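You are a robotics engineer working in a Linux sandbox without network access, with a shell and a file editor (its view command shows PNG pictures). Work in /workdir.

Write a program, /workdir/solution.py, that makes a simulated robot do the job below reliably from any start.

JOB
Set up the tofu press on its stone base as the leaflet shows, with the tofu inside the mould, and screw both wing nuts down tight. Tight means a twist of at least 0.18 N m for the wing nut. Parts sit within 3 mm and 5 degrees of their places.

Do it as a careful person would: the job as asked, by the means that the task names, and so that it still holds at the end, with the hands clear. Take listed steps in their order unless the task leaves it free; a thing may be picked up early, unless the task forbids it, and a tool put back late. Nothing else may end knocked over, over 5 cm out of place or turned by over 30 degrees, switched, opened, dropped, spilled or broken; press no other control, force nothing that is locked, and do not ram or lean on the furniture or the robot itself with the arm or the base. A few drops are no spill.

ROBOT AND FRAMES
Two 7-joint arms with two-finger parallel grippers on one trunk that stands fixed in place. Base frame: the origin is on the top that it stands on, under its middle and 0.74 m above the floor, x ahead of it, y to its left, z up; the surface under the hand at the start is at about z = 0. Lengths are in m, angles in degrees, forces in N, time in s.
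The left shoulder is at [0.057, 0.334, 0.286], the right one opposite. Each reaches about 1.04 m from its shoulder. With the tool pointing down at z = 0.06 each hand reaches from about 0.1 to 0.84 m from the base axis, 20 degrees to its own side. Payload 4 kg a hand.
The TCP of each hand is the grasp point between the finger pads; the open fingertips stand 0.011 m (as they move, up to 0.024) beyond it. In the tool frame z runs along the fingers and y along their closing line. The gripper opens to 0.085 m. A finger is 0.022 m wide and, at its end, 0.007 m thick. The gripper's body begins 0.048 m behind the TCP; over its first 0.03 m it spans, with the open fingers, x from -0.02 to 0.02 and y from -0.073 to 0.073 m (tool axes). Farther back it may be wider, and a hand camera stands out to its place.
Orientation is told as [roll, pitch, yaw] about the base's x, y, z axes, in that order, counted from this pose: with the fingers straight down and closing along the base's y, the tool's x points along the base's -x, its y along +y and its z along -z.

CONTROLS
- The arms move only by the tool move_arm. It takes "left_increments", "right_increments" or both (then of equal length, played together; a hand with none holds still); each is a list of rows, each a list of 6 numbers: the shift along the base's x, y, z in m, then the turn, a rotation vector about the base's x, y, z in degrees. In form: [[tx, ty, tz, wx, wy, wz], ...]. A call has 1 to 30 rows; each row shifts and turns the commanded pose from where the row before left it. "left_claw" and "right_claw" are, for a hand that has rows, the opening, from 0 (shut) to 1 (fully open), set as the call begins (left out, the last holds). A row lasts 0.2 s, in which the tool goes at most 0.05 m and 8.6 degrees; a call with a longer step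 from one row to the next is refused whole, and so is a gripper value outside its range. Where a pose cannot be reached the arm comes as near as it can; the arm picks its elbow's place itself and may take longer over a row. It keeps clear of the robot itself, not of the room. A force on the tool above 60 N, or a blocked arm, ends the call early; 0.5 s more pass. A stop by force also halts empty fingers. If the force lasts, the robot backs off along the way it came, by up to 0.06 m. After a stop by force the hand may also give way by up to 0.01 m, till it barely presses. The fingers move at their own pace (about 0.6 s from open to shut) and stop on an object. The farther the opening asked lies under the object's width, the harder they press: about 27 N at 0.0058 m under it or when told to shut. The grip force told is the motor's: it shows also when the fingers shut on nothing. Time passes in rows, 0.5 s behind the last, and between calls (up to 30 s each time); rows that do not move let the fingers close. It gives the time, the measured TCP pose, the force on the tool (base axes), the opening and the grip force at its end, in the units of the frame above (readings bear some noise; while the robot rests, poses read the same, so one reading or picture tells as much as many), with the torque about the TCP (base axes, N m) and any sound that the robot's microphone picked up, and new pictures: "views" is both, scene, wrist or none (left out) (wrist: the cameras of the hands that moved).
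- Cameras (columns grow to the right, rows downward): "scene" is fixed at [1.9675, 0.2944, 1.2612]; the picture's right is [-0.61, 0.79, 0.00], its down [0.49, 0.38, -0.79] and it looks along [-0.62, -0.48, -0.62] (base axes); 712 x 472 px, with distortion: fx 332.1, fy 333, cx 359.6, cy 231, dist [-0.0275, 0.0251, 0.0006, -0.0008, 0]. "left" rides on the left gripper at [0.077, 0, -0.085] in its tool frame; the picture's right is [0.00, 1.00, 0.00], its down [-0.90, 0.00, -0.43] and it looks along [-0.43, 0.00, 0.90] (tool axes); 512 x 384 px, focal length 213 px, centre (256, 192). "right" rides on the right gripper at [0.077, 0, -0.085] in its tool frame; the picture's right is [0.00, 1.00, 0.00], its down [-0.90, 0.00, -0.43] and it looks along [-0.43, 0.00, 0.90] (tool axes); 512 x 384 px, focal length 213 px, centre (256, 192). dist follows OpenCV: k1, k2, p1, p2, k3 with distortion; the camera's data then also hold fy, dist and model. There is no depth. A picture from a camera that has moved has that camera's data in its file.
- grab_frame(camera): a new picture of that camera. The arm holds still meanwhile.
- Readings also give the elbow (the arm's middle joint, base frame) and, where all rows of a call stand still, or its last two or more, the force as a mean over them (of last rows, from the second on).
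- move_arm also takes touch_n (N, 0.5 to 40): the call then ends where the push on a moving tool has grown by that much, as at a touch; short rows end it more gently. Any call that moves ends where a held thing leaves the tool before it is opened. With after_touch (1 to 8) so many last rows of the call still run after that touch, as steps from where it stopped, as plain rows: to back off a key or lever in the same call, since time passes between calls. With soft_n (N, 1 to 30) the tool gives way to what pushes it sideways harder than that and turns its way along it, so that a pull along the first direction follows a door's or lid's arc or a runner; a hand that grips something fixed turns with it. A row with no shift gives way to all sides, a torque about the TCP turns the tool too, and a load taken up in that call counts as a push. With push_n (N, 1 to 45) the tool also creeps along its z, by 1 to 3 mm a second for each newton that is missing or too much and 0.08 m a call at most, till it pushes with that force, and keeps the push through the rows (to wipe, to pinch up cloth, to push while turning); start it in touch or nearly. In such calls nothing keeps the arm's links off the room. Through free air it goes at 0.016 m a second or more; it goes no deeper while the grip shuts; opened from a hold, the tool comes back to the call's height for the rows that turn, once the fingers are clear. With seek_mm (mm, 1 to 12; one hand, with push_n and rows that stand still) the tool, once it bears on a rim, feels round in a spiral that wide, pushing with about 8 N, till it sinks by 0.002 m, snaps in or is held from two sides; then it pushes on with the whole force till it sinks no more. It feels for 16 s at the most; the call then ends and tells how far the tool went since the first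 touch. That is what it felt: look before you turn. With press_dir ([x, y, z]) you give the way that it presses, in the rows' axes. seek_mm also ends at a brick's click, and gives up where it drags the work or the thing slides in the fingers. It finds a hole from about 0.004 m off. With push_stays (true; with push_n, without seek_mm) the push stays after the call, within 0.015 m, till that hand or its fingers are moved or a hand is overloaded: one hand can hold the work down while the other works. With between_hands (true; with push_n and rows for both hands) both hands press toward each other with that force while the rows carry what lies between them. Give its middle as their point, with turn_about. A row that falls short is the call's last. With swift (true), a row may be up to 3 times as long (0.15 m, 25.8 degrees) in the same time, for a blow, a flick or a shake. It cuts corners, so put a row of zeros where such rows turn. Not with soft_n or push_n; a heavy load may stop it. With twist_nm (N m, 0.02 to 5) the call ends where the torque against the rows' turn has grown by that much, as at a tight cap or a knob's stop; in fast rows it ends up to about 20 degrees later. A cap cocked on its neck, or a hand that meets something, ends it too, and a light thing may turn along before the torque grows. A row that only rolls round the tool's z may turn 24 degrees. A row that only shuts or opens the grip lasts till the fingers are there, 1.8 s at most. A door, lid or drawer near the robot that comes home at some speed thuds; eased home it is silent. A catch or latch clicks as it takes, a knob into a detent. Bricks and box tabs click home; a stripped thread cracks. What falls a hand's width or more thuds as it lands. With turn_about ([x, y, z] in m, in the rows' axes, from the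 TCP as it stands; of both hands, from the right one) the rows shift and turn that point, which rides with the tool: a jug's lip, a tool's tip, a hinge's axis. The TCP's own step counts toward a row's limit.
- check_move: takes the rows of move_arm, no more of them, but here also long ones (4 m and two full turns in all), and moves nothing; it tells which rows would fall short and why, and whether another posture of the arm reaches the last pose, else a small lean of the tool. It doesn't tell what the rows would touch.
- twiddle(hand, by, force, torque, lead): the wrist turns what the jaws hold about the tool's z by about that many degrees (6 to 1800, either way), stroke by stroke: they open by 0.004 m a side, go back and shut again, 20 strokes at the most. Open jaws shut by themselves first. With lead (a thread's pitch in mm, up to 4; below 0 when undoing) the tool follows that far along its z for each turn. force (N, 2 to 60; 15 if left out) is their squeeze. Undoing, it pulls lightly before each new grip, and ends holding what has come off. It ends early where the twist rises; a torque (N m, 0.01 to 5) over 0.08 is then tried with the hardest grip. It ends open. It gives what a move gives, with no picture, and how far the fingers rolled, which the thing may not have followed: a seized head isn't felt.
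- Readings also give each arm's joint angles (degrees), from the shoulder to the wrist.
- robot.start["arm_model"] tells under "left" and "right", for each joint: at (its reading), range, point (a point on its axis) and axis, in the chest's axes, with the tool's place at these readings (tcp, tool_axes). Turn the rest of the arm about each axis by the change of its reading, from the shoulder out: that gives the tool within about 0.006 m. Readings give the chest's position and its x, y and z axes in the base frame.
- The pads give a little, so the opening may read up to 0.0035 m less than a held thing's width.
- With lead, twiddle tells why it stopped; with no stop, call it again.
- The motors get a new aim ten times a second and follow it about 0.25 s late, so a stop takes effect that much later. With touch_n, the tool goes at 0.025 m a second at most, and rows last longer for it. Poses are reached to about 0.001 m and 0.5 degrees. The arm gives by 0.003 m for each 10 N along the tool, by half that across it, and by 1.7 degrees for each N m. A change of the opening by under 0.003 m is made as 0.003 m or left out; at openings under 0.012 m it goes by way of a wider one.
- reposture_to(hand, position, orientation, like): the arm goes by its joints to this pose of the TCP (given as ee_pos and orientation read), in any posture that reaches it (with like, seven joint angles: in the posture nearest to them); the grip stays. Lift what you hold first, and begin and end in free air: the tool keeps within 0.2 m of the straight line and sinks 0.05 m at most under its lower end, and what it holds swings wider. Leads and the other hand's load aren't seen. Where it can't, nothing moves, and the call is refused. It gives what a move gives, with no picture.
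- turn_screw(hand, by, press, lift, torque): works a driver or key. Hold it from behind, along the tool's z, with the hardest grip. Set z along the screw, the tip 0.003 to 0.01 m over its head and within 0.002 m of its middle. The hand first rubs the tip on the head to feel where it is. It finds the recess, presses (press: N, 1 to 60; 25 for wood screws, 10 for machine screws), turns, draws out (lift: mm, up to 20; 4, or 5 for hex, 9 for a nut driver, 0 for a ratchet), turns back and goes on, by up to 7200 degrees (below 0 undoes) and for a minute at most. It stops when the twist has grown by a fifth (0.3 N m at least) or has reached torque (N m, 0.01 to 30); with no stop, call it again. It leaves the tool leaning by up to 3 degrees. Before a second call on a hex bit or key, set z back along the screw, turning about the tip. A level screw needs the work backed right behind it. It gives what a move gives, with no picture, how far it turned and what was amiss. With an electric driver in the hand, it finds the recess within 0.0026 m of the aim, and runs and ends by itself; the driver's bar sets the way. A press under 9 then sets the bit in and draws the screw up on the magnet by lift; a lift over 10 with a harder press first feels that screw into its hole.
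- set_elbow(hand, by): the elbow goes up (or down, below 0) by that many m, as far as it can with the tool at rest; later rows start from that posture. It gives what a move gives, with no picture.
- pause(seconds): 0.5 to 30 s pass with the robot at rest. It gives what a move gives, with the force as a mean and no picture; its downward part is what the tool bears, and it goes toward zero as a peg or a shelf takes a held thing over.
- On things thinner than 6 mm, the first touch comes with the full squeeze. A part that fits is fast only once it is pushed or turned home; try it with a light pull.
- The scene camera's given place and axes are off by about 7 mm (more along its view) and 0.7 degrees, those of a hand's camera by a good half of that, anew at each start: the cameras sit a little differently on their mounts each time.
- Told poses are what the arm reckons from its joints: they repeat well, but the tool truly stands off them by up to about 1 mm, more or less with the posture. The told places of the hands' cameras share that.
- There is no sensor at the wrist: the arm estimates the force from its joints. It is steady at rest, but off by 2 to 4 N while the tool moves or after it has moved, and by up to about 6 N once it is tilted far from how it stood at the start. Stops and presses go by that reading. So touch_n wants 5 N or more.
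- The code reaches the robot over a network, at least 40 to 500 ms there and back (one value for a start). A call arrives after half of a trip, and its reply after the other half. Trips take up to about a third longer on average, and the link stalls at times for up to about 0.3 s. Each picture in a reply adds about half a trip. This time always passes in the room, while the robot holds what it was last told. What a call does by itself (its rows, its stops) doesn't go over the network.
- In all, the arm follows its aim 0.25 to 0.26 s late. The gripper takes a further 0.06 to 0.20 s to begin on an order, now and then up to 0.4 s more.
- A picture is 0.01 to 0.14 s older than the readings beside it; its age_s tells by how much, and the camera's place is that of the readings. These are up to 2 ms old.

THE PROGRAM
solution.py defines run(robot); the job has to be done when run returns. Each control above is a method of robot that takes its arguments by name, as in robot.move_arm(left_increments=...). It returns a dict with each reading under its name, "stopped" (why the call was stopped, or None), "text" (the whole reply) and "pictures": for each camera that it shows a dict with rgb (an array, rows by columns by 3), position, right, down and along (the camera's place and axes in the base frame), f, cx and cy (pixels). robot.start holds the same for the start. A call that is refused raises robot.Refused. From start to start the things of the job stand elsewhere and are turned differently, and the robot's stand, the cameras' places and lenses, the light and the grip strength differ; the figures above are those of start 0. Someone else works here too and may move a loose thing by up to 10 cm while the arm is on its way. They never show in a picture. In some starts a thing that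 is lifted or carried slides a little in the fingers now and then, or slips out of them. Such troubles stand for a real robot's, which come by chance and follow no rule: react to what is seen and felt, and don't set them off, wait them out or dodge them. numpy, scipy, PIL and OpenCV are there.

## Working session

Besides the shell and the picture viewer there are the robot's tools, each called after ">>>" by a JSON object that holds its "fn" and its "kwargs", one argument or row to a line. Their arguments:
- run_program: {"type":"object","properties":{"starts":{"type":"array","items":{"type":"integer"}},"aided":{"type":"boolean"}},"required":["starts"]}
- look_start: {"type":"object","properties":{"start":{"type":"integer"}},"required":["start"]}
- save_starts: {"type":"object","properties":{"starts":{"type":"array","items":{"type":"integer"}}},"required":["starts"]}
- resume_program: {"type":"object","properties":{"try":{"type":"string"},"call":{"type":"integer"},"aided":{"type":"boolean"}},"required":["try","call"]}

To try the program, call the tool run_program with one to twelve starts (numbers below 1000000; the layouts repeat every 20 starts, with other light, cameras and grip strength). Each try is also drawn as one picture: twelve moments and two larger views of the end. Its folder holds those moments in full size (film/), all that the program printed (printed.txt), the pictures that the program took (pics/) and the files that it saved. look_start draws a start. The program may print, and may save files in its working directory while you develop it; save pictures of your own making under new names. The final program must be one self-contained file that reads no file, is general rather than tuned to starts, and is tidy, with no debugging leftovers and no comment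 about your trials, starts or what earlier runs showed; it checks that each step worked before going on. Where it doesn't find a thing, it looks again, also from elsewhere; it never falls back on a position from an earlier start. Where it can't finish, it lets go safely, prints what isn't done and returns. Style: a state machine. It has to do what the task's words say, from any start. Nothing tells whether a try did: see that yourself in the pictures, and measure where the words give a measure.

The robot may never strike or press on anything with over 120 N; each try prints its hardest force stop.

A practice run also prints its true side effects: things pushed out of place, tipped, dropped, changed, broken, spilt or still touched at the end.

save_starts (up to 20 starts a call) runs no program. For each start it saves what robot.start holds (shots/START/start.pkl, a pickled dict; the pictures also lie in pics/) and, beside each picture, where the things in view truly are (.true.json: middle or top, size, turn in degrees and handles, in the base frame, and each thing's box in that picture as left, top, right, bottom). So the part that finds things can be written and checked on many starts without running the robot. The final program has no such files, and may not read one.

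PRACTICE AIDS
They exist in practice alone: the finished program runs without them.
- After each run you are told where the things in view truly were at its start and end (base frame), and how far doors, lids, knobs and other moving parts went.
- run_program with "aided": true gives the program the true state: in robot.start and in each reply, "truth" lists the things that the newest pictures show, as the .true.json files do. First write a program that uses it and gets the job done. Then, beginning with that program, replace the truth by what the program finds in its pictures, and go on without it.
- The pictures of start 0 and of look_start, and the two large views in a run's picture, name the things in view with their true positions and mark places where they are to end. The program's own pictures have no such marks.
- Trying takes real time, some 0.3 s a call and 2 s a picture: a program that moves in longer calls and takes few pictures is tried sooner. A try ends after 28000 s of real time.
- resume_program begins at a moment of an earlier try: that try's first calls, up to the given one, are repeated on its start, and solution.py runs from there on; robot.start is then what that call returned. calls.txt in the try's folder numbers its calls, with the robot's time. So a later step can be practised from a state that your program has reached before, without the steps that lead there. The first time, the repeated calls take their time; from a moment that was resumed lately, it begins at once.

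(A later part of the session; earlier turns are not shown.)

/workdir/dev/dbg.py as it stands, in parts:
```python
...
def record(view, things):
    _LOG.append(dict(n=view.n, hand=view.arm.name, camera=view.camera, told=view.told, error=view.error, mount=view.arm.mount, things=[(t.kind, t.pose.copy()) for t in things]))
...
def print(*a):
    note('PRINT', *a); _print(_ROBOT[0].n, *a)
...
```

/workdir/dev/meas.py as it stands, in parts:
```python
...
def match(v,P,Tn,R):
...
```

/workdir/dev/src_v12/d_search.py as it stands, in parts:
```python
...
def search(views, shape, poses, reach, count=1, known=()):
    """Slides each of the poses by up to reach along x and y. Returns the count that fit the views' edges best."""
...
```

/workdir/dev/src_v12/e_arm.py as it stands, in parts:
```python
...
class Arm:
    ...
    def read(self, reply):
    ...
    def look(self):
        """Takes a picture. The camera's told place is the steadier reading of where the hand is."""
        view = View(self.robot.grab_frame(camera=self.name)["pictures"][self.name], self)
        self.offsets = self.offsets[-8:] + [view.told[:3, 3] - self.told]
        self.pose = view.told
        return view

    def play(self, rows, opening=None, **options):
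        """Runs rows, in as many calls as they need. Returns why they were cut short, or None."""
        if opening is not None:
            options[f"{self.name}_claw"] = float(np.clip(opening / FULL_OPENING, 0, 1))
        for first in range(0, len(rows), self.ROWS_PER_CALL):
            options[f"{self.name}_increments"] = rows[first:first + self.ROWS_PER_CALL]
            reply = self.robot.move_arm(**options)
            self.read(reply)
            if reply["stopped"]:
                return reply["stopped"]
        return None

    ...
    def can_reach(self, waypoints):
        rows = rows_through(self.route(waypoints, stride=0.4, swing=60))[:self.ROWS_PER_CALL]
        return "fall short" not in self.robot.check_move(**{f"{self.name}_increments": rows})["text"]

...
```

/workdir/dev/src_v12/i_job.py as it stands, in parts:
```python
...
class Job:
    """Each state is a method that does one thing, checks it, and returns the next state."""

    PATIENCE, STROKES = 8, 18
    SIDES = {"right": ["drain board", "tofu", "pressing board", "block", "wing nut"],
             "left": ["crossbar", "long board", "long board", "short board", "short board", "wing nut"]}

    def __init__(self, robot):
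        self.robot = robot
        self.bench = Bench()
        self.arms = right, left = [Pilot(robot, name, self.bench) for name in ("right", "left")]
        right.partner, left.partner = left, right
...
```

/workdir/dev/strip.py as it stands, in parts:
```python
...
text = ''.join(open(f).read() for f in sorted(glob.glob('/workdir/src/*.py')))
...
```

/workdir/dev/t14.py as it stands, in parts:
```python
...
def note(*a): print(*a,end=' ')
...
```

```bash
cd /workdir && cat src/h_pilot.py; awk '{t=$2} t>=1350 && t<=1900' runs/069_start324/calls.txt | awk '{c[$4]++; if ($4!=p) {if (p!="") printf "%s-%s %s x%d (t=%s)\n", s, l, p, n, t0; s=$1; n=0; t0=$2}; p=$4; l=$1; n++}' | tail -150 | paste - - - | column -t -s$'\t'
```

```text
# ---------------------------------------------------------------- choosing grips and ways

FIT, PUT_DOWN, PASS_ON = "fit", "put down", "pass on"
Move = namedtuple("Move", "arm grip goal purpose")
OVER_ALL_PARTS, OVER_ALL_THINGS = 0.085, 0.36
# The fingers point down at least this much when they take a part up or set it down.
STEEP = -0.65


def hands_apart(give, take):
    """Whether one hand can come to its grip on a part, and the other leave its own, without their touching."""
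    def hand(grip, back):
        return Thing("hand", pose(Z) @ grip.hand @ pose(-back * Z), hand_model(grip.opening))

    pairs = ((hand(take, a), hand(give, b)) for a, b in ((0, 0), (0.02, 0), (0, 0.02)))
    return all(clearance(taker.shape, taker.pose, [giver]) > 3 * MM for taker, giver in pairs)


class Pilot(Arm):
    """An arm that knows the table. It finds grips and ways such that its joints are at ease and nothing is hit."""

    def __init__(self, robot, name, bench):
        super().__init__(robot, name)
        self.bench = bench
        self.partner = None
        self.load = self.hold = None
        self.parking = pose((0.40, 0.46 * self.side, 0.30), hand_rotation(90 * self.side))

    @property
    def body(self):
        return Thing("hand", self.pose, hand_model(round(self.opening)))

    def is_clear(self, place, opening, margin):
        """Whether the hand at a pose, and its load, stay margin mm off all else."""
        movers = [(hand_model(round(opening)), place)] + ([(self.load.shape, place @ self.hold)] if self.load else [])
        return all(self.bench.is_free(*mover, margin, self.load, [self.partner.body]) for mover in movers)

    def ways(self, goal, opening):
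        """Waypoints to a clear height, across and on to goal: straight or by an easy spot, high up or else lower."""
        low, high = sorted([self.pose[2, 3], goal[2, 3]])
        if np.linalg.norm(goal[:2, 3] - self.pose[:2, 3]) > 0.03:
            below = apply(self.pose @ self.hold, self.load.shape.corners)[:, 2].min() if self.load else np.inf
            low, high = np.maximum([low, high], OVER_ALL_PARTS + max(self.pose[2, 3] - below, 0.025))
        spot = pose((0.54, 0.3 * self.side, 0), self.pose[:3, :3])
        yaw = self.easy_yaw(spot) + (self.wrist_strain(self.pose) + self.wrist_strain(goal)) / 2
        detours = [], [spot], [pose(spot[:3, 3], hand_rotation(yaw))]
        for heights, detour in product((np.arange(high, 0.5, 0.02), np.arange(low, high - 0.02, 0.01)), detours):
            for height in heights:
                level = [shifted(place, Z * (height - place[2, 3])) for place in (self.pose, *detour, goal)]
                if all(self.is_clear(place, opening, 15) for place in self.route(level[1:], 0.025, 15, level[0])):
                    yield [*level, goal]
                    break

    def try_travel(self, goal, opening):
        """Goes to goal if there is a way that the arm can take. Returns whether there was."""
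        for waypoints in self.ways(goal, opening or self.opening):
            if self.can_reach(waypoints):
                self.go(*waypoints, opening=opening, stride=0.02 if self.load else 0.035)
                return True
        return False

    def travel(self, goal, opening=None):
        remedies = [self.untangle, self.rise]
        while not self.try_travel(goal, opening):
            if not remedies:
                raise Trouble(f"the {self.name} arm finds no way to its goal")
            remedies.pop()()

    def rise(self):
        """Goes up above all things as far as it can, and turns the fingers down on the way."""
        note("RISE", self.name, self.joints)
        top = pose((*self.pose[:2, 3], OVER_ALL_THINGS), hand_rotation(split_yaw(self.pose[:3, :3])[0]))
        clear = shifted(self.pose, min(OVER_ALL_THINGS - self.pose[2, 3], 0.08) * Z)
        self.play(rows_through(self.route([clear, top], 0.025)))

    def untangle(self):
        """Goes by the joints to the posture that has the most room to move."""
        note("UNTANGLE", self.name, self.joints)
        self.rise()
        for _ in range(4 if self.pose[2, 3] > OVER_ALL_THINGS - 0.1 else 0):
            with suppress(self.robot.Refused):
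                return self.change_posture(shifted(self.parking, 0.08 * Z), [-20 * self.side, 9, 0, 90, 0, 80, 110])

    def let_go(self):
        """Sets its load down on whatever is below."""
        height = apply(self.pose @ self.hold, self.load.shape.corners)[:, 2].min()
        self.feel(shifted(self.pose, -height * Z), touch=5)
        self.set_opening(self.opening + 9)
        self.load = None
        self.draw_back()

    def draw_back(self, distance=0.055):
        self.go(self.pose @ pose(-distance * Z), stride=0.01)

    def park(self):
        if np.linalg.norm(self.pose[:2, 3] - self.parking[:2, 3]) > 0.01:
            self.travel(self.parking, FULL_OPENING)
        if self.is_tangled:
            self.untangle()

    def watch_over(self, high, low, skip):
        """Goes to the best side view, after skip others, of the load that the partner lowers from high to low."""
        part, worker = self.partner.load, self.partner.body.shape
        hands = [Thing("hand", place, worker) for place in (high, twisted(high, twist_between(high, low) / 2), low)]
        points = apply(hands[1].pose @ self.partner.hold, part.shape.points[::1 + len(part.shape.points) // 100])
        target, options = points.mean(0), []
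        for yaw, slant, roll, distance in product(range(0, 360, 20), (48, 62), (0, 90, -90), (0.2, 0.25, 0.3, 0.36)):
            place = viewing_pose(target, yaw, slant, distance, roll, 12)
            wrists = [apply(hand, -self.HAND * Z)[1] for hand in (place, high)]
            if (wrists[0] - wrists[1]) * self.side > 0.17 and self.strain(place, 100) < 5:
                eye = apply(place, CAMERA[:3, 3])
                hidden = np.any([blocked(cover.shape.solids, *(apply(inverse(cover.pose), p) for p in (eye, points)), 0)
                                 for cover in [hands[1]] + self.bench.press], axis=0)
                options.append(((1 - hidden.mean()) * (abs(unit(eye - target) @ high[:3, 1]) + 0.2) / distance, place))
        free = (place for _, place in sorted(options, key=lambda option: -option[0])
                if all(self.bench.is_free(hand_model(FULL_OPENING), shifted(place, rise * Z), 24, part, hands)
                       for rise in (0, 0.05, 0.1, 0.15)))
        skipped = list(islice(free, skip))
        for place in chain(free, skipped):
            if self.try_travel(place, FULL_OPENING):
                note("spot", np.int32(place[:3, 3] * 1000), place[:3, 2])
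                break

    def look_at(self, target, distance, angles):
        """Pictures of a target, each from about a (turn from the easiest yaw, slant) that the hand can take."""
        views = []
        for swing, slant in angles:
            yaw = self.easy_yaw(pose(target)) - self.side * swing
            options = (viewing_pose(target, yaw + dy, slant + ds, distance + dd)
                       for dd in (0, 0.04, 0.08) for dy in (0, 25, -25, 50, -50) for ds in (0, 12, 24, -12))
            for place in options:
                is_possible = self.slack(place) > 10 and self.is_clear(place, FULL_OPENING, 17)
                if is_possible and self.try_travel(place, FULL_OPENING):
                    views.append(self.look())
                    break
        if not views:
            raise Trouble(f"the {self.name} hand finds no place to look from")
        return views

    def strain(self, hand, lift=0):
        """A cost for the joints of lowering the hand to a pose by lift mm; infinite if they cannot."""
        slack = min(self.slack(shifted(hand, rise * MM * Z)) for rise in (0, lift))
        return 100 / slack if slack > 4 else np.inf

    def has_room(self, part, grip, place, lift, stop):
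        hand = place @ grip.hand
        return all(self.bench.is_free(hand_model(grip.opening), shifted(hand, rise * MM * way_out(hand)), 0.8, part)
                   for rise in np.linspace(stop, lift, 4))

    def ways_to_lift(self, part, place, choice):
        """(cost, grip) for a choice of grips that can lift the part from a pose; on the far side, over all else."""
        lift = 45 if place[1, 3] * self.side > -0.1 else 200
        for grip in part.untried(choice):
            hand = place @ grip.hand
            cost = self.strain(hand, lift) + grip.cost / 2 if hand[2, 2] < STEEP else np.inf
            if cost < np.inf and self.has_room(part, grip, place, 45, 0):
                yield cost, grip

    def ways_to_seat(self, part):
        """(cost, grip, the best goal for it) for the grips that can lower the part onto one of its seats."""
        goals, lift, found = self.fitting_goals(part.kind), FITS[part.kind].gates[0] + 30, []
        for grip in part.untried(grips(part.kind)):
            hands = [(goal @ grip.hand, goal) for goal in goals]
            costs = [(self.strain(hand, lift) + gap(part.pose, goal)[1] / 90 + 20 * max(hand[1, 2] * self.side, 0),
                      goal) for hand, goal in hands if hand[2, 2] < STEEP]
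            for cost, goal in sorted(costs, key=lambda option: option[0])[:6]:
                if cost < np.inf and self.has_room(part, grip, goal, lift, grip.stop):
                    found.append((cost + grip.cost / 2, grip, goal))
                    break
        return found

    def pairs(self, part, taker):
        """Grips of this arm on the part as it lies, each with a grip and a goal of the taker's, best first."""
        both = product(self.ways_to_lift(part, part.pose, grips(part.kind)), taker.ways_to_seat(part))
        return [(give, take, goal) for (_, give), (_, take, goal) in sorted(both, key=lambda p: p[0][0] + p[1][0])]

    def fitting_goals(self, kind):
        """The seats that this arm may aim at. Of two studs it leaves its partner the one in easier reach."""
        goals = [self.bench.base.pose @ seat for seat in seats(self.bench, kind)]
        if kind != "wing nut":
            return goals
        studs = np.array([goal[:3, 3] for goal in goals])
        reaches = np.maximum(np.linalg.norm(studs - self.shoulder, axis=1),
                             np.linalg.norm(studs[::-1] - self.partner.shoulder, axis=1))
        return [goal for goal, reach in zip(goals, reaches) if reach < reaches.min() + 0.01]

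    def fit_alone(self, part):
        for give, take, goal in self.pairs(part, self):
            if give is take:
                return [Move(self, give, goal, FIT)]
        return None

    def fit_with_partner(self, part):
        """This arm lifts the part and holds it out to the other, which takes it by a side that suits its seat."""
        for give, take, goal in self.pairs(part, self.partner)[:400]:
            if abs(give.hand[:3, 2] @ take.hand[:3, 2]) < 0.6 and hands_apart(give, take):
                meeting = self.meeting(part, give, take)
                if meeting is not None:
                    return [Move(self, give, meeting, PASS_ON), Move(self.partner, take, goal, FIT)]
        return None

    def move_aside(self, part):
        """Lifts a part by any grip that is free, to put it down where there is room for a better one."""
        lifts = self.ways_to_lift(part, part.pose, grips(part.kind) + spare_grips(part.kind))
        for _, grip in sorted(lifts, key=lambda option: option[0])[:4]:
            place = self.spare_place(part, grip)
            if place is not None:
                return [Move(self, grip, place, PUT_DOWN)]
        return None

    def meeting(self, part, give, take):
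        """A low pose of the part beside the press at which both hands, leaning apart, have it at ease."""
        down, across = (unit(take.hand[:3, 2] + sign * give.hand[:3, 2]) for sign in (1, -1))
        own_axes = np.c_[across, np.cross(down, across), down]
        axes = np.c_[self.side * Y, self.side * X, -Z]
        options = []
        for swing, lean, pitch, x, y, z in product(range(-60, 61, 20), (-20, 0, 20), (0, 25), (0.44, 0.52, 0.6),
                                                   (0.1, 0.18, 0.26), (0.11, 0.17, 0.24)):
            rotation = turn(Z, swing) @ turn(Y, pitch) @ turn(X, lean) @ axes @ own_axes.T
            place = pose((x, y * self.side, z) - rotation @ part.shape.centre, rotation)
            cost = self.strain(place @ give.hand, 30) + max(self.partner.strain(place @ take.hand @ pose(-back * Z), 30)
                                                           for back in (0, 0.06))
            options.append((cost + 25 * z - 12 * y, place))
        for cost, place in sorted(options, key=lambda option: option[0]):
            movers = [(hand_model(grip.opening), place @ grip.hand @ pose(-back * Z))
                      for grip in (give, take) for back in (0, 0.06)] + [(part.shape, place)]
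            if cost < np.inf and all(self.bench.is_free(*mover, 25, part) for mover in movers):
                return place
        return None

    def spare_place(self, part, grip):
        """A pose to rest the part at, with room round it and in both arms' reach; tipped, if it is upside down."""
        rest = on_its_face(part.pose)
        if rest[2, 2] < -0.9:
            rest = rest @ turn(X, 28)
        room, options = self.bench.elbow_room(part), []
        for x, y, swing in product(np.arange(0.36, 0.66, 0.02), np.arange(0.08, 0.46, 0.02), range(-90, 91, 15)):
            spot = x, y * self.side
            place = resting(part.kind, turn(Z, swing) @ rest, spot, self.bench.ground(spot))
            gap_all_round = min(room(apply(place, part.shape.points[::5])), 0.025)
            if gap_all_round > 0.006 and np.linalg.norm(part.centre[:2] - spot) > 0.03:
                far = max(np.linalg.norm(spot - self.partner.shoulder[:2]) - 0.62, 0)
                cost = self.strain(place @ grip.hand, 60) + 100 * far - 300 * gap_all_round + abs(swing) / 200
                options.append((cost, place))
        for cost, place in sorted(options, key=lambda option: option[0]):
            if (cost < np.inf and self.bench.is_free(part.shape, shifted(place, 3 * MM * Z), 2, part)
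                    and self.has_room(part, grip, place, 45, grip.stop)):
                return place
        return None

    def shove(self, part):
        """Start and end for the shut fingers to push a part along the ground, to where it can best be gripped."""
        points, room, options = apply(part.pose, part.shape.points), self.bench.elbow_room(part), []
        yaw, fingers = self.easy_yaw(pose(part.centre)), hand_model(0)
        leans = [(0, 0), *product((14, 28, 40), range(0, 360, 45))]
        for azimuth, length in product(range(0, 360, 15), (0.042, 0.02)):
            ahead, left, _ = turn(Z, azimuth).T
            path = np.outer(np.linspace(0.2, 1, 5) * length, ahead)
            if part.has_withstood(ahead) or not self.bench.can_slide(part, path):
                continue
            cramped = max(0.32 - np.linalg.norm((part.centre + path[-1] - self.shoulder)[:2]), 0)
            is_freed = any(self.ways_to_lift(part, shifted(part.pose, path[-1]), grips(part.kind)))
            merit = sum(min(room(points + way), 0.04) for way in path[::2]) - 3 * cramped + 0.05 * is_freed
            behind = ((points - part.centre) @ ahead)[np.abs((points - part.centre) @ left) < 0.013].min()
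            for height, (lean, toward) in product((4, 6.5, 10.5, 15), leans):
                tips = np.r_[part.centre[:2], points[:, 2].min() + height * MM]
                rotation = turn(turn(Z, toward) @ X, lean) @ hand_rotation(yaw + wrap(azimuth + 90 - yaw, 180))
                ends = [pose(tips + (behind + way) * ahead, rotation) @ pose(-finger_reach(0) * MM * Z)
                        for way in np.linspace(-0.018, length - 0.012, 3)]
                options.append((merit - (height + 3 * lean) * MM / 10, ends))
        for _, ends in sorted(options, key=lambda option: -option[0]):
            if (all(self.strain(end, 40) < 8 and self.bench.is_free(fingers, end, 1.5, part) for end in ends)
                    and clearance(fingers, ends[0], [part]) > 1.5 * MM
                    and any(clearance(fingers, shifted(end, 4 * MM * Z), [part]) < 0 for end in ends[1:])):
                return ends[::2]
        raise Trouble("no grip is free")bash: column: command not found
```

```bash
cd /workdir && awk '$2>=1300 && $2<=1800' runs/069_start324/calls.txt | awk '{ if ($4!=p) {if (p!="") printf "%s:%s x%d t%d | ", s, p, n, t0; s=$1; n=0; t0=$2}; p=$4; n++}' | sed 's/check_move/C/g; s/move_arm/M/g; s/grab_frame/G/g' | fold -w 200; echo; ls runs/069_start324/pics | grep png | tail -45 | tr '\n' ' '; ls runs/069_start324/film
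```

```text
763:M x52 t1300 | 815:C x1 t1472 | 816:M x1 t1474 | 817:G x1 t1474 | 818:C x1 t1475 | 819:M x1 t1479 | 820:G x1 t1479 | 821:C x1 t1480 | 822:M x1 t1485 | 823:G x1 t1485 | 824:C x1 t1486 | 825:M x1 t14
89 | 826:G x1 t1489 | 827:C x1 t1492 | 828:M x1 t1498 | 829:G x1 t1499 | 830:C x1 t1499 | 831:M x1 t1503 | 832:G x1 t1503 | 833:C x1 t1504 | 834:M x1 t1508 | 835:G x1 t1508 | 836:C x1 t1530 | 837:M x1
 t1534 | 838:G x1 t1535 | 839:C x1 t1535 | 840:M x1 t1537 | 841:G x1 t1538 | 842:C x1 t1541 | 843:M x1 t1547 | 844:C x5 t1548 | 849:M x1 t1553 | 850:C x6 t1553 | 856:M x1 t1559 | 857:reposture_to x1 t
1562 | 858:C x7 t1562 | 865:M x2 t1574 | 867:G x1 t1575 | 868:C x1 t1576 | 869:M x1 t1578 | 870:G x1 t1578 | 871:C x3 t1582 | 874:M x1 t1586 | 875:C x6 t1586 | 881:M x1 t1590 | 882:reposture_to x1 t15
98 | 883:C x7 t1599 | 890:M x2 t1608 | 892:G x1 t1610 | 893:C x1 t1611 | 894:M x1 t1613 | 895:G x1 t1613 | 896:C x1 t1617 | 897:M x5 t1620 | 902:C x1 t1629 | 903:M x1 t1632 | 904:G x1 t1632 | 905:C x1
 t1633 | 906:M x1 t1634 | 907:G x1 t1635 | 908:C x1 t1637 | 909:M x1 t1643 | 910:C x6 t1644 | 916:M x1 t1649 | 917:C x6 t1649 | 923:M x1 t1655 | 924:reposture_to x1 t1656 | 925:C x7 t1656 | 932:M x1 t
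1668 | 933:G x1 t1668 | 934:C x1 t1669 | 935:M x1 t1671 | 936:G x1 t1671 | 937:C x1 t1674 | 938:M x1 t1680 | 939:C x6 t1680 | 945:M x1 t1685 | 946:C x6 t1686 | 952:M x1 t1691 | 953:reposture_to x1 t16
92 | 954:C x7 t1693 | 961:M x1 t1704 | 962:G x1 t1704 | 963:C x1 t1705 | 964:M x1 t1707 | 965:G x1 t1707 | 966:C x1 t1710 | 967:M x1 t1716 | 968:C x6 t1716 | 974:M x1 t1721 | 975:C x6 t1722 | 981:M x1
 t1727 | 982:reposture_to x1 t1728 | 983:C x7 t1729 | 990:M x1 t1740 | 991:G x1 t1740 | 992:C x1 t1741 | 993:M x1 t1743 | 994:G x1 t1743 | 995:C x1 t1747 | 996:M x5 t1751 | 1001:C x1 t1760 | 1002:M x1
 t1765 | 1003:G x1 t1765 | 1004:C x1 t1766 | 1005:M x1 t1768 | 1006:G x1 t1769 | 1007:C x1 t1772 | 1008:M x5 t1779 | 1013:C x1 t1788 | 1014:M x1 t1793 | 1015:G x1 t1793 | 1016:C x1 t1794 | 1017:M x1 t
1797 | 1018:G x1 t1797 | 
674_right.png 676_left.png 677_right.png 685_left.png 688_left.png 691_left.png 694_left.png 704_left.png 707_left.png 710_left.png 715_left.png 722_right.png 727_right.png 740_right.png 741_left.png 743_right.png 744_left.png 746_right.png 747_left.png 749_right.png 750_left.png 752_right.png 753_left.png 755_right.png 756_left.png 758_right.png 759_left.png 766_right.png 876_right.png 879_right.png 882_right.png 885_right.png 888_right.png 891_right.png 894_right.png 898_right.png 901_right.png 927_right.png 930_right.png 952_right.png 956_right.png 965_right.png 968_right.png 994_right.png 997_right.png 00_0s.png
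01_64s.png
02_131s.png
03_215s.png
04_338s.png
05_528s.png
06_809s.png
07_998s.png
08_1234s.png
09_1531s.png
10_1889s.png
11_2273s.png
```

```bash
cd /workdir && cat src/e_arm.py; cat build.sh; cat dev/rec.py | head -60; cat n
```

```text
# ---------------------------------------------------------------- the arms

class Trouble(Exception):
    """A step did not work as it should."""


class Lost(Trouble):
    """The part has to be searched for."""


class Displaced(Trouble):
    """The press has to be searched for."""


def hand_rotation(yaw, lean=0.0):
    """Fingers down, the hand leaning away from its camera's side by lean degrees."""
    return turn(Z, yaw) @ turn(Y, lean) @ TOOL_DOWN


def split_yaw(rotation):
    """A hand's rotation as its yaw about the upright and the tilt that goes before it."""
    _, _, z, w = Rotation.from_matrix(rotation @ TOOL_DOWN).as_quat()
    yaw = np.degrees(2 * np.arctan2(z, w))
    return yaw, Rotation.from_matrix(turn(Z, -yaw) @ rotation @ TOOL_DOWN).as_rotvec()


def rows_through(poses):
    twists = [twist_between(a, b) for a, b in zip(poses, poses[1:])]
    return [[*map(float, twist[:3]), *map(float, np.degrees(twist[3:]))] for twist in twists]


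class Arm:
    UPPER_ARM, FOREARM, HAND = 0.4208, 0.3143, 0.3095
    ROWS_PER_CALL = 30

    def __init__(self, robot, name):
        self.robot, self.name = robot, name
        self.side = 1 if name == "left" else -1
        self.shoulder = np.array([0.057, 0.334 * self.side, 0.286])
        self.mount = CAMERA
        self.outline_margin = 8 * MM
        self.grey = np.ones(3)
        self.offsets = [np.zeros(3)]
        self.read(robot.start)

    def read(self, reply):
        def value(key):
            return np.array(reply[f"{self.name}_{key}"], float)
        self.told = value("ee_pos")
        rotation = Rotation.from_euler("xyz", value("orientation"), degrees=True).as_matrix() @ TOOL_DOWN
        self.pose = pose(self.told + np.median(self.offsets, axis=0), rotation)
        self.force, self.moment = value("ft_force"), value("moment")
        self.opening = float(np.clip(value("grip_width") / MM, 0, FULL_OPENING))
        self.squeeze = float(value("grasp_force"))
        swivel, *_, forearm_roll, pitch, hand_roll = value("joint angles")
        self.is_tangled = abs(swivel) > 75 or abs(forearm_roll) > 110 or pitch < 0
        self.joints = value("joint angles")  #DBG
        self.wrist_roll = hand_roll + forearm_roll * np.cos(np.radians(pitch))

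    def look(self):
        """Takes a picture. The camera's told place is the steadier reading of where the hand is."""
        view = View(self.robot.grab_frame(camera=self.name)["pictures"][self.name], self)
        self.offsets = self.offsets[-8:] + [view.told[:3, 3] - self.told]
        self.pose = view.told
        return view

    def play(self, rows, opening=None, **options):
        """Runs rows, in as many calls as they need. Returns why they were cut short, or None."""
        if opening is not None:
            options[f"{self.name}_claw"] = float(np.clip(opening / FULL_OPENING, 0, 1))
        for first in range(0, len(rows), self.ROWS_PER_CALL):
            options[f"{self.name}_increments"] = rows[first:first + self.ROWS_PER_CALL]
            reply = self.robot.move_arm(**options)
            self.read(reply)
            if reply["stopped"]:
                return reply["stopped"]
        return None

    def set_opening(self, opening):
        self.play([[0.0] * 6], opening)

    def mean_squeeze(self):
        readings = []
        for _ in range(3):
            self.play([[0.0] * 6])
            readings.append(self.squeeze)
        return np.mean(readings)

    def cradle(self, width):
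        """Shuts lightly on something soft, a little more if need be, and tells the fingers to stay where they are."""
        self.set_opening(width - 6.4)
        self.set_opening(self.opening)
        if self.mean_squeeze() < 1.2:
            self.set_opening(self.opening - 3.1)
            self.set_opening(self.opening)

    def easy_yaw(self, place):
        """The yaw at which the wrist is in the middle of its travel: the camera faces away from the shoulder."""
        return heading(place[:3, 3] - self.shoulder) + 180 * self.side

    def wrist_strain(self, place):
        return wrap(split_yaw(place[:3, :3])[0] - self.easy_yaw(place))

    def route(self, waypoints, stride=0.035, swing=7.0, start=None):
        """Poses a row apart from here through the waypoints, turning the way round that the wrist allows."""
        poses = [self.pose if start is None else start]
        yaw, tilt = split_yaw(poses[0][:3, :3])
        about = self.easy_yaw(poses[0])
        if gap(poses[0], self.pose)[1] < 5:
            about -= self.side * self.wrist_roll
        yaw = about + wrap(yaw - about)
        for goal in waypoints:
            origin, goal_tilt = poses[-1][:3, 3], split_yaw(goal[:3, :3])[1]
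            spin = self.easy_yaw(goal) + self.wrist_strain(goal) - yaw
            if gap(poses[-1], goal)[1] < 20:
                spin = wrap(spin)
            angle = abs(spin) + np.degrees(np.linalg.norm(goal_tilt - tilt))
            count = max(1, int(np.ceil(max(np.linalg.norm(goal[:3, 3] - origin) / stride, angle / swing))))
            for share in np.arange(1, count + 1) / count:
                leaning = Rotation.from_rotvec(tilt + share * (goal_tilt - tilt)).as_matrix()
                poses.append(pose(origin + share * (goal[:3, 3] - origin),
                                  turn(Z, yaw + share * spin) @ leaning @ TOOL_DOWN))
            yaw, tilt = yaw + spin, goal_tilt
        return poses

    def slack(self, place):
        """How many degrees the joints stay short of their ends at a pose of the hand, with the elbow up."""
        axis = place[:3, 2]
        wrist = place[:3, 3] - self.HAND * axis - self.shoulder
        distance = np.linalg.norm(wrist)
        bend = (distance ** 2 - self.UPPER_ARM ** 2 - self.FOREARM ** 2) / (2 * self.UPPER_ARM * self.FOREARM)
        if abs(bend) >= 1:
            return -90.0
        outward = wrist / distance
        along = (distance ** 2 + self.UPPER_ARM ** 2 - self.FOREARM ** 2) / (2 * distance)
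        elbow = along * outward + np.sqrt(self.UPPER_ARM ** 2 - along ** 2) * unit(Z - outward * outward[2])
        forearm = unit(wrist - elbow)
        sideways = unit(forearm - axis * (forearm @ axis))
        hinges = unit(np.cross([elbow, forearm], [forearm, axis]))
        cosines = bend, hinges[0] @ hinges[1], forearm @ axis, sideways @ place[:3, 0]
        bend, flip, pitch, roll = np.degrees(np.arccos(np.clip(cosines, -1, 1)))
        return min(2 * (145 - bend), bend - 10, 120 - flip, 117 - pitch, (165 - roll) / 2)

    def can_reach(self, waypoints):
        rows = rows_through(self.route(waypoints, stride=0.4, swing=60))[:self.ROWS_PER_CALL]
        return "fall short" not in self.robot.check_move(**{f"{self.name}_increments": rows})["text"]

    def go(self, *waypoints, opening=None, stride=0.035, swing=7.0):
        """Moves through free air, and checks that the hand got there. It makes up once for what is missing."""
        stopped = self.play(rows_through(self.route(waypoints, stride, swing)), opening)
        if ("left the tool" in stopped and len(waypoints) == 1) if stopped else not self.is_at(waypoints[-1]):
            stopped = self.play(rows_through(self.route(waypoints[-1:], stride, swing)))
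        if stopped or not self.is_at(waypoints[-1]):
            raise Trouble(f"the {self.name} hand did not reach its goal ({stopped or 'out of reach'})")

    def is_at(self, place):
        distance, angle = gap(self.pose, place)
        return distance < 6 * MM and angle < 3

    def change_posture(self, place, joints):
        angles = Rotation.from_matrix(place[:3, :3] @ TOOL_DOWN).as_euler("xyz", degrees=True)
        self.read(self.robot.reposture_to(hand=self.name, position=place[:3, 3].tolist(), orientation=angles.tolist(),
                                          like=joints))

    def feel(self, goal, touch=6.0, stride=0.004):
        """Moves slowly toward goal. Returns whether it met something on the way."""
        return self.play(rows_through(self.route([goal], stride, 3.0)), touch_n=touch) is not None

    def turn_about_z(self, degrees, twist, about=(0, 0)):
        """Turns about an upright that stands so far beside the TCP. Returns whether that twist (N m) came up."""
        axis = pose(self.pose[:3, 3] + (about[0], about[1], 0))
        angles = np.linspace(0, degrees, int(abs(degrees) / 3) + 2)
        poses = [axis @ flat_pose(0, 0, 0, angle) @ inverse(axis) @ self.pose for angle in angles]
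        return self.play(rows_through(poses), twist_nm=twist) is not None


def viewing_pose(target, yaw, slant, distance, roll=0, above=0):
    """The hand's pose whose camera sees target, above its axis by so many degrees, from slant degrees off upright."""
    sight = hand_rotation(yaw, CAMERA_TILT - slant) @ CAMERA[:3, :3] @ turn(Z, roll)
    return pose(target - distance * sight[:, 2], sight @ turn(X, -above)) @ inverse(CAMERA)
#!/bin/sh
# ./build.sh dbg -> with notes and logs ; ./build.sh -> clean final program
cd /workdir
if [ "$1" = dbg ]; then cat src/*.py $2 dev/dbg.py > solution.py; else python dev/strip.py; fi
python -c "import solution"

import pickle
class Rec:
    def __init__(s, robot):
        s.r=robot; s.start=robot.start; s.log=[]; s.last=robot.start; s.tag=''
    def move_arm(s,**k):
        s.last=s.r.move_arm(**k); return s.last
    def check_move(s,**k): return s.r.check_move(**k)
    def grab_frame(s,camera):
        o=s.r.grab_frame(camera=camera)
        s.log.append((s.tag,camera,o['pictures'][camera],o.get('truth'),{k:v for k,v in s.last.items() if k not in ('pictures','text','arm_model','truth')}))
        return o
#!/bin/bash
# ./n run [from to] [grep -v pattern]: compact notes
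d=$(ls -d /workdir/runs/$1* | tail -1)
awk -v a=${2:-0} -v b=${3:-99999} '$1+0>=a && $1+0<=b' $d/notes.txt | sed -E "s/ +/ /g; s/\[ /[/g; s/ \]/]/g; s/\['//; s/'\]//" | grep -Ev "${4:-^$}" | cut -c1-170
```

```bash
cd /workdir && cp solution.py dev/solution_v12_clean.py && cat dev/dbg.py && python - <<'E'
from PIL import Image
import glob,os
fs=sorted(glob.glob('runs/069_start324/pics/*.png'))
print(len(fs)); 
fs=[f for f in fs if int(os.path.basename(f).split('_')[0])>=760 ]
print([os.path.basename(f) for f in sorted(fs,key=lambda f:int(os.path.basename(f).split('_')[0]))])
E
```

```text
import pickle as _pickle, time as _time
np.set_printoptions(precision=2, suppress=True, linewidth=200)
import os, copy as _copy
_LOG, _OUT, _ROBOT, _JOB, _SNAP = [], [], [], [], {}
def _snap():
    j = _JOB[0]; b = j.bench
    _SNAP[_ROBOT[0].n] = _copy.deepcopy(dict(todo=j.todo, arm=j.arms.index(j.arm), arms=[(a.mount, a.grey, a.offsets) for a in j.arms],
        bench={k: [(t.kind, t.pose) for t in getattr(b, k)] for k in ('furnishings', 'loose', 'press', 'stands')}))
def _restore(j, spy):
    n, s = _pickle.load(open('/workdir/resume.pkl', 'rb')); spy.n = n
    j.todo = s['todo']; j.arm = j.arms[s['arm']]; j.uncalibrated = []
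    for a, (a.mount, a.grey, a.offsets) in zip(j.arms, s['arms']): a.outline_margin = 1.5 * MM
    for k, L in s['bench'].items(): setattr(j.bench, k.replace('keep_out','stands'), [Thing(*t) for t in L if t[0] != 'surroundings'])
    for t in j.bench.things: j.bench.make_room(t)
def note(*a):
    if a[0] == 'next_part' and _JOB[0].placed is None: _snap()
    with open('notes.txt', 'a') as f: f.write('%4d ' % _ROBOT[0].n + ' '.join('%.2f' % x if isinstance(x, float) else str(x) for x in a).replace('np.float64','') + '\n')
def record(view, things):
    _LOG.append(dict(n=view.n, hand=view.arm.name, camera=view.camera, told=view.told, error=view.error, mount=view.arm.mount, things=[(t.kind, t.pose.copy()) for t in things]))
_NAMES={'stone press base':'base','drain board':'drain board','block of tofu':'tofu','pressing board':'pressing board','round pressure block':'block','press crossbar':'crossbar','long mould board':'long board','short mould board':'short board','wing nut':'wing nut'}
def TRUTH(view, part):
    T = [t for t in (_ROBOT[0].pics[view.n][2] or []) if _NAMES.get(t['name']) == part.kind]
    if not T: return ''
    t = min(T, key=lambda t: np.linalg.norm(t['centre'] - part.centre))
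    return 'T%s/%d' % (np.int32(np.round((t['centre'] - part.centre) * 1000)), t['tilt'])
class _Spy:
    def __init__(s, robot):
        s.r = robot; s.Refused = robot.Refused; s.start = robot.start; s.n = 0; s.pics = {}; s.last = robot.start
    def __getattr__(s, name):
        def call(**k):
            s.n += 1
            o = getattr(s.r, name)(**k)
            if name == 'grab_frame':
                s.pics[s.n] = (k['camera'], {a: b for a, b in o['pictures'][k['camera']].items() if a != 'rgb'}, o.get('truth'), {a: b for a, b in s.last.items() if a not in ('pictures', 'text', 'arm_model', 'truth')})
            elif name == 'check_move':
                if 'short' in o['text']: note('   check:', o['text'][:200])
            else:
                s.last = o
                if o['stopped'] and 'as much as was asked' not in o['stopped']: note('   stop:', o['stopped'])
                for line in o['text'].split('\n'):
                    if 'sound' in line or 'heard' in line: note('   SOUND', line)
            return o
        return call
_init = View.__init__
def _view_init(self, picture, arm):
    _init(self, picture, arm); self.n = _ROBOT[0].n
View.__init__ = _view_init
_print = print
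def print(*a):
    note('PRINT', *a); _print(_ROBOT[0].n, *a)
_run = run
def run(robot):
    spy = _Spy(robot); _ROBOT[:] = [spy]; t0 = _time.process_time()
    try:
        _JOB.append(Job(spy))
        if os.path.exists('/workdir/resume.pkl') and robot.start['time'] > 1:
            _restore(_JOB[0], spy)
        _JOB[0].run()
    finally:
        note('cpu', _time.process_time() - t0, 'MB', __import__('resource').getrusage(0).ru_maxrss / 1e3)
        _pickle.dump((spy.pics, _LOG), open('log.pkl', 'wb')); _pickle.dump(_SNAP, open('snap.pkl', 'wb'))
347
['766_right.png', '876_right.png', '879_right.png', '882_right.png', '885_right.png', '888_right.png', '891_right.png', '894_right.png', '898_right.png', '901_right.png', '927_right.png', '930_right.png', '952_right.png', '956_right.png', '965_right.png', '968_right.png', '994_right.png', '997_right.png', '1024_right.png', '1027_right.png', '1053_right.png', '1056_right.png', '1065_right.png', '1068_right.png', '1077_right.png', '1081_right.png', '1084_right.png', '1087_right.png', '1092_right.png', '1098_left.png', '1103_left.png', '1115_left.png', '1116_right.png', '1118_left.png', '1119_right.png', '1121_left.png', '1122_right.png', '1124_left.png', '1125_right.png', '1127_left.png', '1128_right.png', '1130_left.png', '1131_right.png', '1133_left.png', '1134_right.png', '1141_left.png', '1244_left.png', '1247_left.png']
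```

```bash
cd /workdir && python - <<'E'
from PIL import Image, ImageDraw
ns=['876_right','891_right','898_right','927_right','952_right','965_right','994_right','1053_right','1065_right','1077_right','1087_right','1098_left']
W=Image.new('RGB',(512*3,384*4))
for i,n in enumerate(ns):
    im=Image.open(f'runs/069_start324/pics/{n}.png').convert('RGB'); ImageDraw.Draw(im).text((4,4),n,fill=(255,255,0)); W.paste(im,(512*(i%3),384*(i//3)))
W.resize((1280,1280)).save('v/s.png')
E
./build.sh dbg
```

```text
(no output)
```

View /workdir/v/s.png

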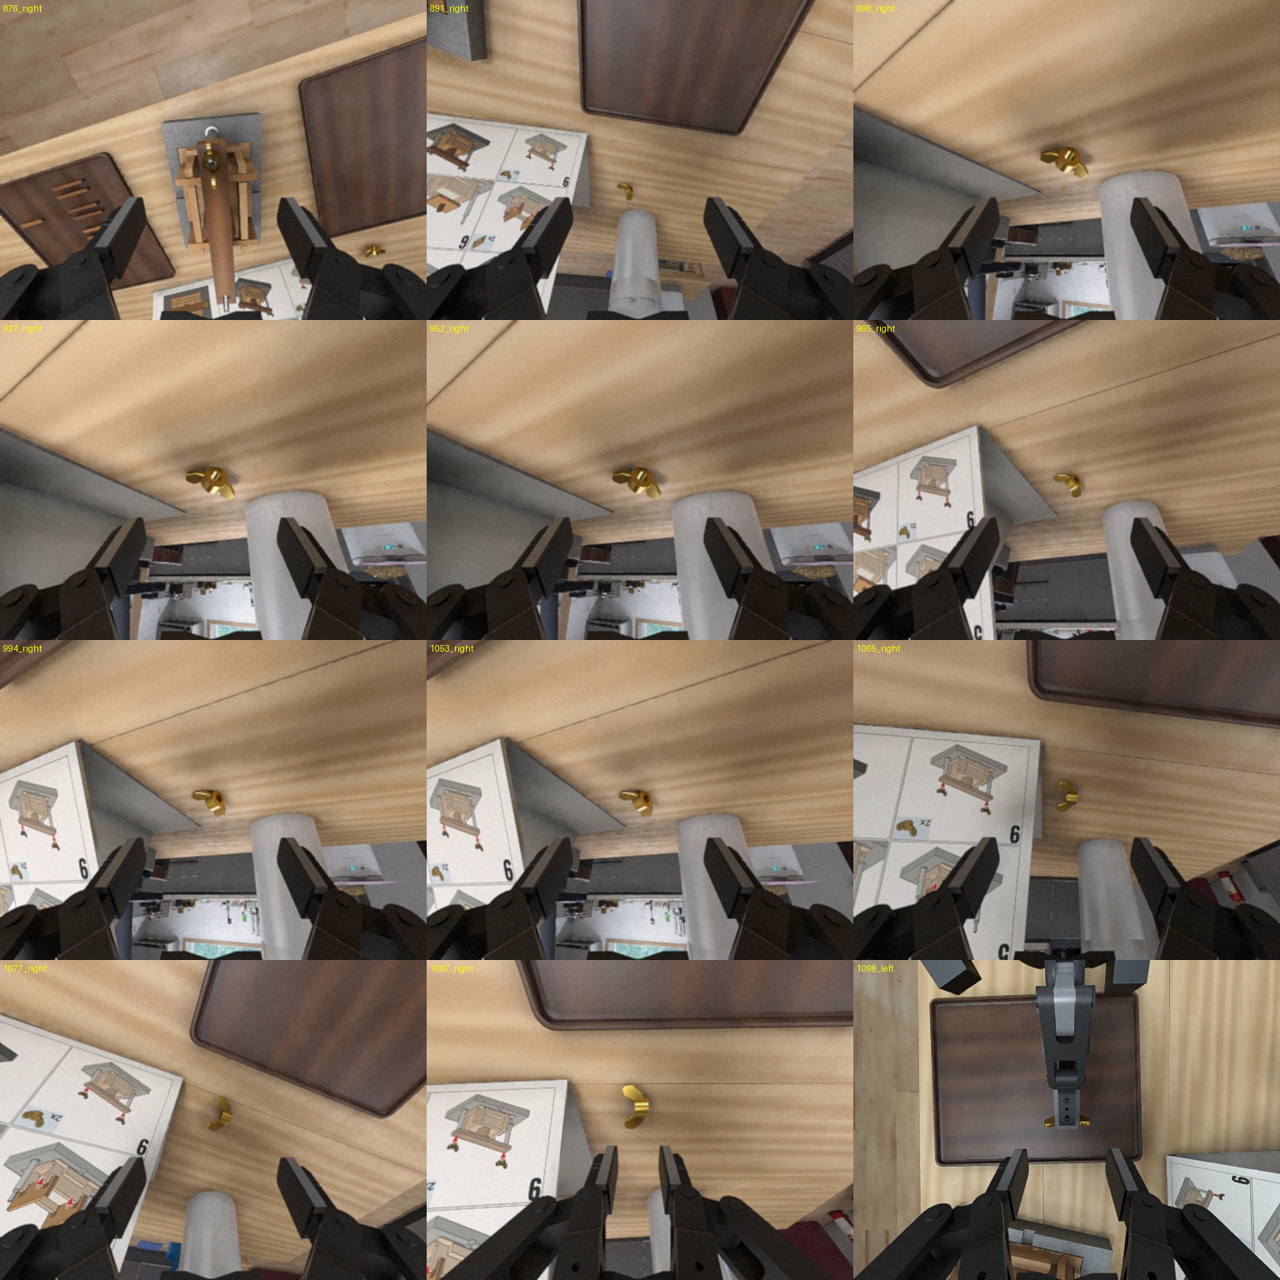

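```bash
cd /workdir && python - <<'E'
import glob,re,numpy as np
rows=[]
for f in sorted(glob.glob('runs/0[3-6]*/notes.txt')):
    L=open(f).read().split('\n'); pos=None
    for i,l in enumerate(L):
        m=re.match(r'\s*\d+ examine [\d.]+ \[([^\]]*)\]',l)
        if m: pos=np.array(m.group(1).split(),float)
        m=re.match(r"\s*\d+ plan \[\('(\w+)', '([\w ]+)'",l)
        if m and pos is not None:
            arm=m.group(1); side=1 if arm=='left' else -1
            near = pos[1]*side>0
            d=np.hypot(pos[0]-57,abs(pos[1])-334)
            nxt=[x for x in L[i+1:i+60] if re.search(r' pick [\d.]+|PRINT',x)]
            out=nxt[0].strip()[:70] if nxt else ''
            kind=[x for x in L[i-2:i+3] if "['" in x]
            rows.append((near,d,f.split('/')[1],arm,m.group(2),pos.round().astype(int).tolist(),kind[0].split("['")[-1][:-2] if kind else '',out))
print(len(rows))
print('FAR arm')
for r in sorted([r for r in rows if not r[0]],key=lambda r:r[1])[:22]: print(int(r[1]),*r[2:])
print('NEAR arm')
for r in sorted([r for r in rows if r[0]],key=lambda r:r[1])[:14]: print(int(r[1]),*r[2:])
E
```

```text
1267
FAR arm
203 065_start244 left pass on [258, -300, 9] wing nut 889 pick 0.82 [-0.3  -0.37 -0.08] 18.80 24.80 [0.9 0.9 0.7] T[-1  1  0
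203 054_start84 left pass on [258, -300, 9] wing nut 1107 pick 0.78 [-0.44 -0.32  0.91] 18.90 44.00 [0.5 1.9 2.4] T[-1  1  
204 048_start64 left pass on [259, -301, 8] wing nut 840 pick 0.81 [-0.39  0.6   0.61] 18.70 39.90 [-0.5  0.1  1.9] T[-1  0
205 035_start44 left pass on [259, -299, 8] wing nut 975 pick 0.61 [ 1.03 -0.52  1.42] 19.20 23.70 [-0.4 -1.5  1.3] T[ 0 -2
212 032_start15 left pass on [269, -325, 8] wing nut 898 PRINT wing nut: the left arm finds no way to its goal
212 032_start15 left pass on [269, -325, 8] wing nut 877 PRINT wing nut: the left arm finds no way to its goal
212 048_start55 left pass on [269, -325, 8] wing nut 826 PRINT wing nut: the left arm finds no way to its goal
212 032_start15 left pass on [269, -325, 8] wing nut 814 PRINT wing nut: the left arm finds no way to its goal
212 032_start15 left pass on [269, -325, 8] wing nut 982 PRINT wing nut: the left arm finds no way to its goal
212 032_start15 left pass on [270, -325, 9] wing nut 961 PRINT wing nut: the left arm finds no way to its goal
212 032_start15 left pass on [270, -325, 9] wing nut 919 PRINT wing nut: the left arm finds no way to its goal
212 032_start15 left pass on [270, -325, 9] wing nut 940 PRINT wing nut: the left arm finds no way to its goal
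212 032_start15 left pass on [270, -325, 9] wing nut 856 PRINT wing nut: the left arm finds no way to its goal
212 032_start15 left pass on [270, -325, 8] wing nut 835 PRINT wing nut: the left arm finds no way to its goal
219 045_start29 left pass on [272, -291, 9] wing nut 785 pick 0.67 [-0.69 -0.58  1.07] 19.20 42.10 [-0.1 -0.7  0.3] T[ 0 -1
219 030_start9 left pass on [272, -291, 10] wing nut 819 pick 0.70 [0.37 0.03 0.46] 18.90 45.00 [-1.3  1.4  0.4] T[ 1 -1  0
243 030_start10 left pass on [299, -316, 9] wing nut 735 PRINT wing nut: the left arm finds no way to its goal
363 054_start86 right pass on [381, 168, 14] wing nut 803 pick 0.79 [-0.28  0.06 -0.21] 19.10 23.20 [-2.4  0.5  0.4] T[-1 -1
371 032_start17 right pass on [415, 235, 14] wing nut 673 PRINT wing nut: the right arm finds no way to its goal
371 032_start17 right pass on [415, 235, 14] wing nut 653 PRINT wing nut: the right arm finds no way to its goal
371 032_start17 right pass on [415, 235, 15] wing nut 773 PRINT wing nut: the right arm finds no way to its goal
371 032_start17 right pass on [415, 235, 13] wing nut 733 PRINT wing nut: the right arm finds no way to its goal
NEAR arm
211 049_start75 right pass on [268, -324, 9] wing nut 877 pick 0.82 [ 0.46  0.42 -0.48] 20.40 24.70 [ 0.9 -0.9  1.1] T[0 0 0
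211 049_start55 right pass on [268, -325, 8] wing nut 837 pick 0.76 [ 0.9  -0.37 -0.02] 20.30 27.10 [-1.2 -0.4  1.1] T[0 1 1
213 035_start15 right pass on [270, -326, 8] wing nut 845 pick 0.56 [-0.22  1.19  0.69] 20.00 28.90 [-0.7  0.7 -0.8] T[-1  2
218 053_start69 right pass on [272, -293, 9] wing nut 845 pick 0.86 [0.15 0.58 0.03] 20.00 42.30 [-1.4 -0.1  1. ] T[0 0 0]/9
219 034_start49 right pass on [272, -292, 8] wing nut 821 pick 0.63 [ 0.64 -0.04  0.52] 20.00 34.80 [ 0.6  1.5 -0.1] T[-1  0
220 054_start89 right pass on [273, -292, 9] wing nut 892 pick 0.76 [ 0.1  -0.06 -0.23] 20.00 44.20 [-2.1 -1.3 -2.3] T[-1  0
234 054_start82 right fit [287, -289, 17] pressing board 790 pick 0.79 [-0.22  0.21  1.09] 16.00 41.90 [0.3 1.  0.9] T[0 2 2]/0
235 037_start62 right fit [288, -287, 17] pressing board 465 pick 0.76 [ 0.38 -0.14 -0.21] 16.10 30.40 [0.1 1.2 4.4] T[0 0 2]/0
243 030_start10 right pass on [300, -316, 9] wing nut 748 pick 0.58 [-0.36  0.43  0.56] 18.90 44.80 [ 0.3 -0.3  1.4] T[1 0 0
243 055_start90 right pass on [300, -317, 8] wing nut 1038 pick 0.82 [ 0.41 -0.02 -0.23] 20.90 24.00 [0.  1.1 0.8] T[0 1 1]/
244 068_start210 right pass on [300, -315, 8] wing nut 950 pick 0.93 [0.63 0.52 0.01] 20.50 39.30 [-0.9 -1.5  0.1] T[ 0 -1  1
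244 034_start50 right pass on [301, -317, 9] wing nut 864 pick 0.62 [ 0.69 -0.23  0.41] 20.40 43.80 [ 0.8 -0.2  1.9] T[-1  1
244 055_start85 left pass on [297, 287, 8] wing nut 734 pick 0.83 [-0.31  0.12  0.78] 20.00 33.10 [-1.5 -1.   1.7] T[ 0 -2
245 045_start70 right pass on [301, -315, 8] wing nut 843 pick 0.57 [-0.17  0.58 -0.15] 20.70 25.60 [-1.3 -1.   0.6] T[-1 -1
```

```bash
cd /workdir && sed -i 's/PATIENCE, STROKES = 8, 18/PATIENCE, STROKES = 12, 18/' src/i_job.py && ./build.sh; diff solution.py dev/solution_v12_clean.py; grep -c "DBG\|note(\|record(\|pickle\|open(\|truth" solution.py; awk 'length>120' solution.py | wc -l; grep -n -i "trial\|earlier\|start [0-9]\|todo:\|debug\|tuned\|aided" solution.py; grep -n "^import\|^from" solution.py; sed -n 1,30p solution.py; grep -n "^ *#" solution.py | grep -v -- "------"; cp solution.py dev/solution_v13_clean.py
```

```text
unused local likely_slides score
unused local likely_slides score
1575c1575
<     PATIENCE, STROKES = 12, 18
---
>     PATIENCE, STROKES = 8, 18
0
0
671:        trial = Thing(part.kind, shifted(part.pose, shift), part.shape)
672:        fit([view], [Body([trial], 1.5, 2)], others, (4, 3, 3, 2), RIGID)
673:        shares.append(support([view], trial, others))
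1:from collections import namedtuple
2:from contextlib import suppress
3:from copy import copy
4:from functools import cache
5:from itertools import chain, islice, permutations, product
7:import cv2
8:import numpy as np
9:from scipy.ndimage import maximum_filter
10:from scipy.spatial import ConvexHull, cKDTree
11:from scipy.spatial.transform import Rotation
from collections import namedtuple
from contextlib import suppress
from copy import copy
from functools import cache
from itertools import chain, islice, permutations, product

import cv2
import numpy as np
from scipy.ndimage import maximum_filter
from scipy.spatial import ConvexHull, cKDTree
from scipy.spatial.transform import Rotation

MM = 0.001
X, Y, Z = np.eye(3)


# ---------------------------------------------------------------- rigid poses

def pose(position=(0, 0, 0), rotation=None):
    T = np.eye(4)
    T[:3, 3] = position
    if rotation is not None:
        T[:3, :3] = rotation
    return T


def turn(axis, degrees):
    return Rotation.from_rotvec(np.asarray(axis, float) * degrees, degrees=True).as_matrix()


189:# Each model has its origin under its middle, x along its length and z up as it is used.
474:# How far (mm, degrees) a view may stand off its told pose in a fit. A rigid view stays as it is.
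906:# By how much a part may have rolled over in a fall, which may land on an end, and which are the same upside down.
912:# The evidence above which a close picture counts as showing a thing.
1142:# gates: the heights above its seat at which a part enters a close fit; play: its sideways room there (mm).
1148:# hand: the hand's pose in the part's frame; width: between the pads (mm); opening: with which they come and go;
1149:# stop: how far above its seat the part is let go, where the fingers reach below it.
1152:# Fingers this far apart (mm) meet a nut's wings this many degrees short of their line; a stroke's end for the wrist.
1154:# A nut counts as tight at this twist (N m), far above what is asked, with its wings prying at the fingers so hard (N).
1300:# The fingers point down at least this much when they take a part up or set it down.
```

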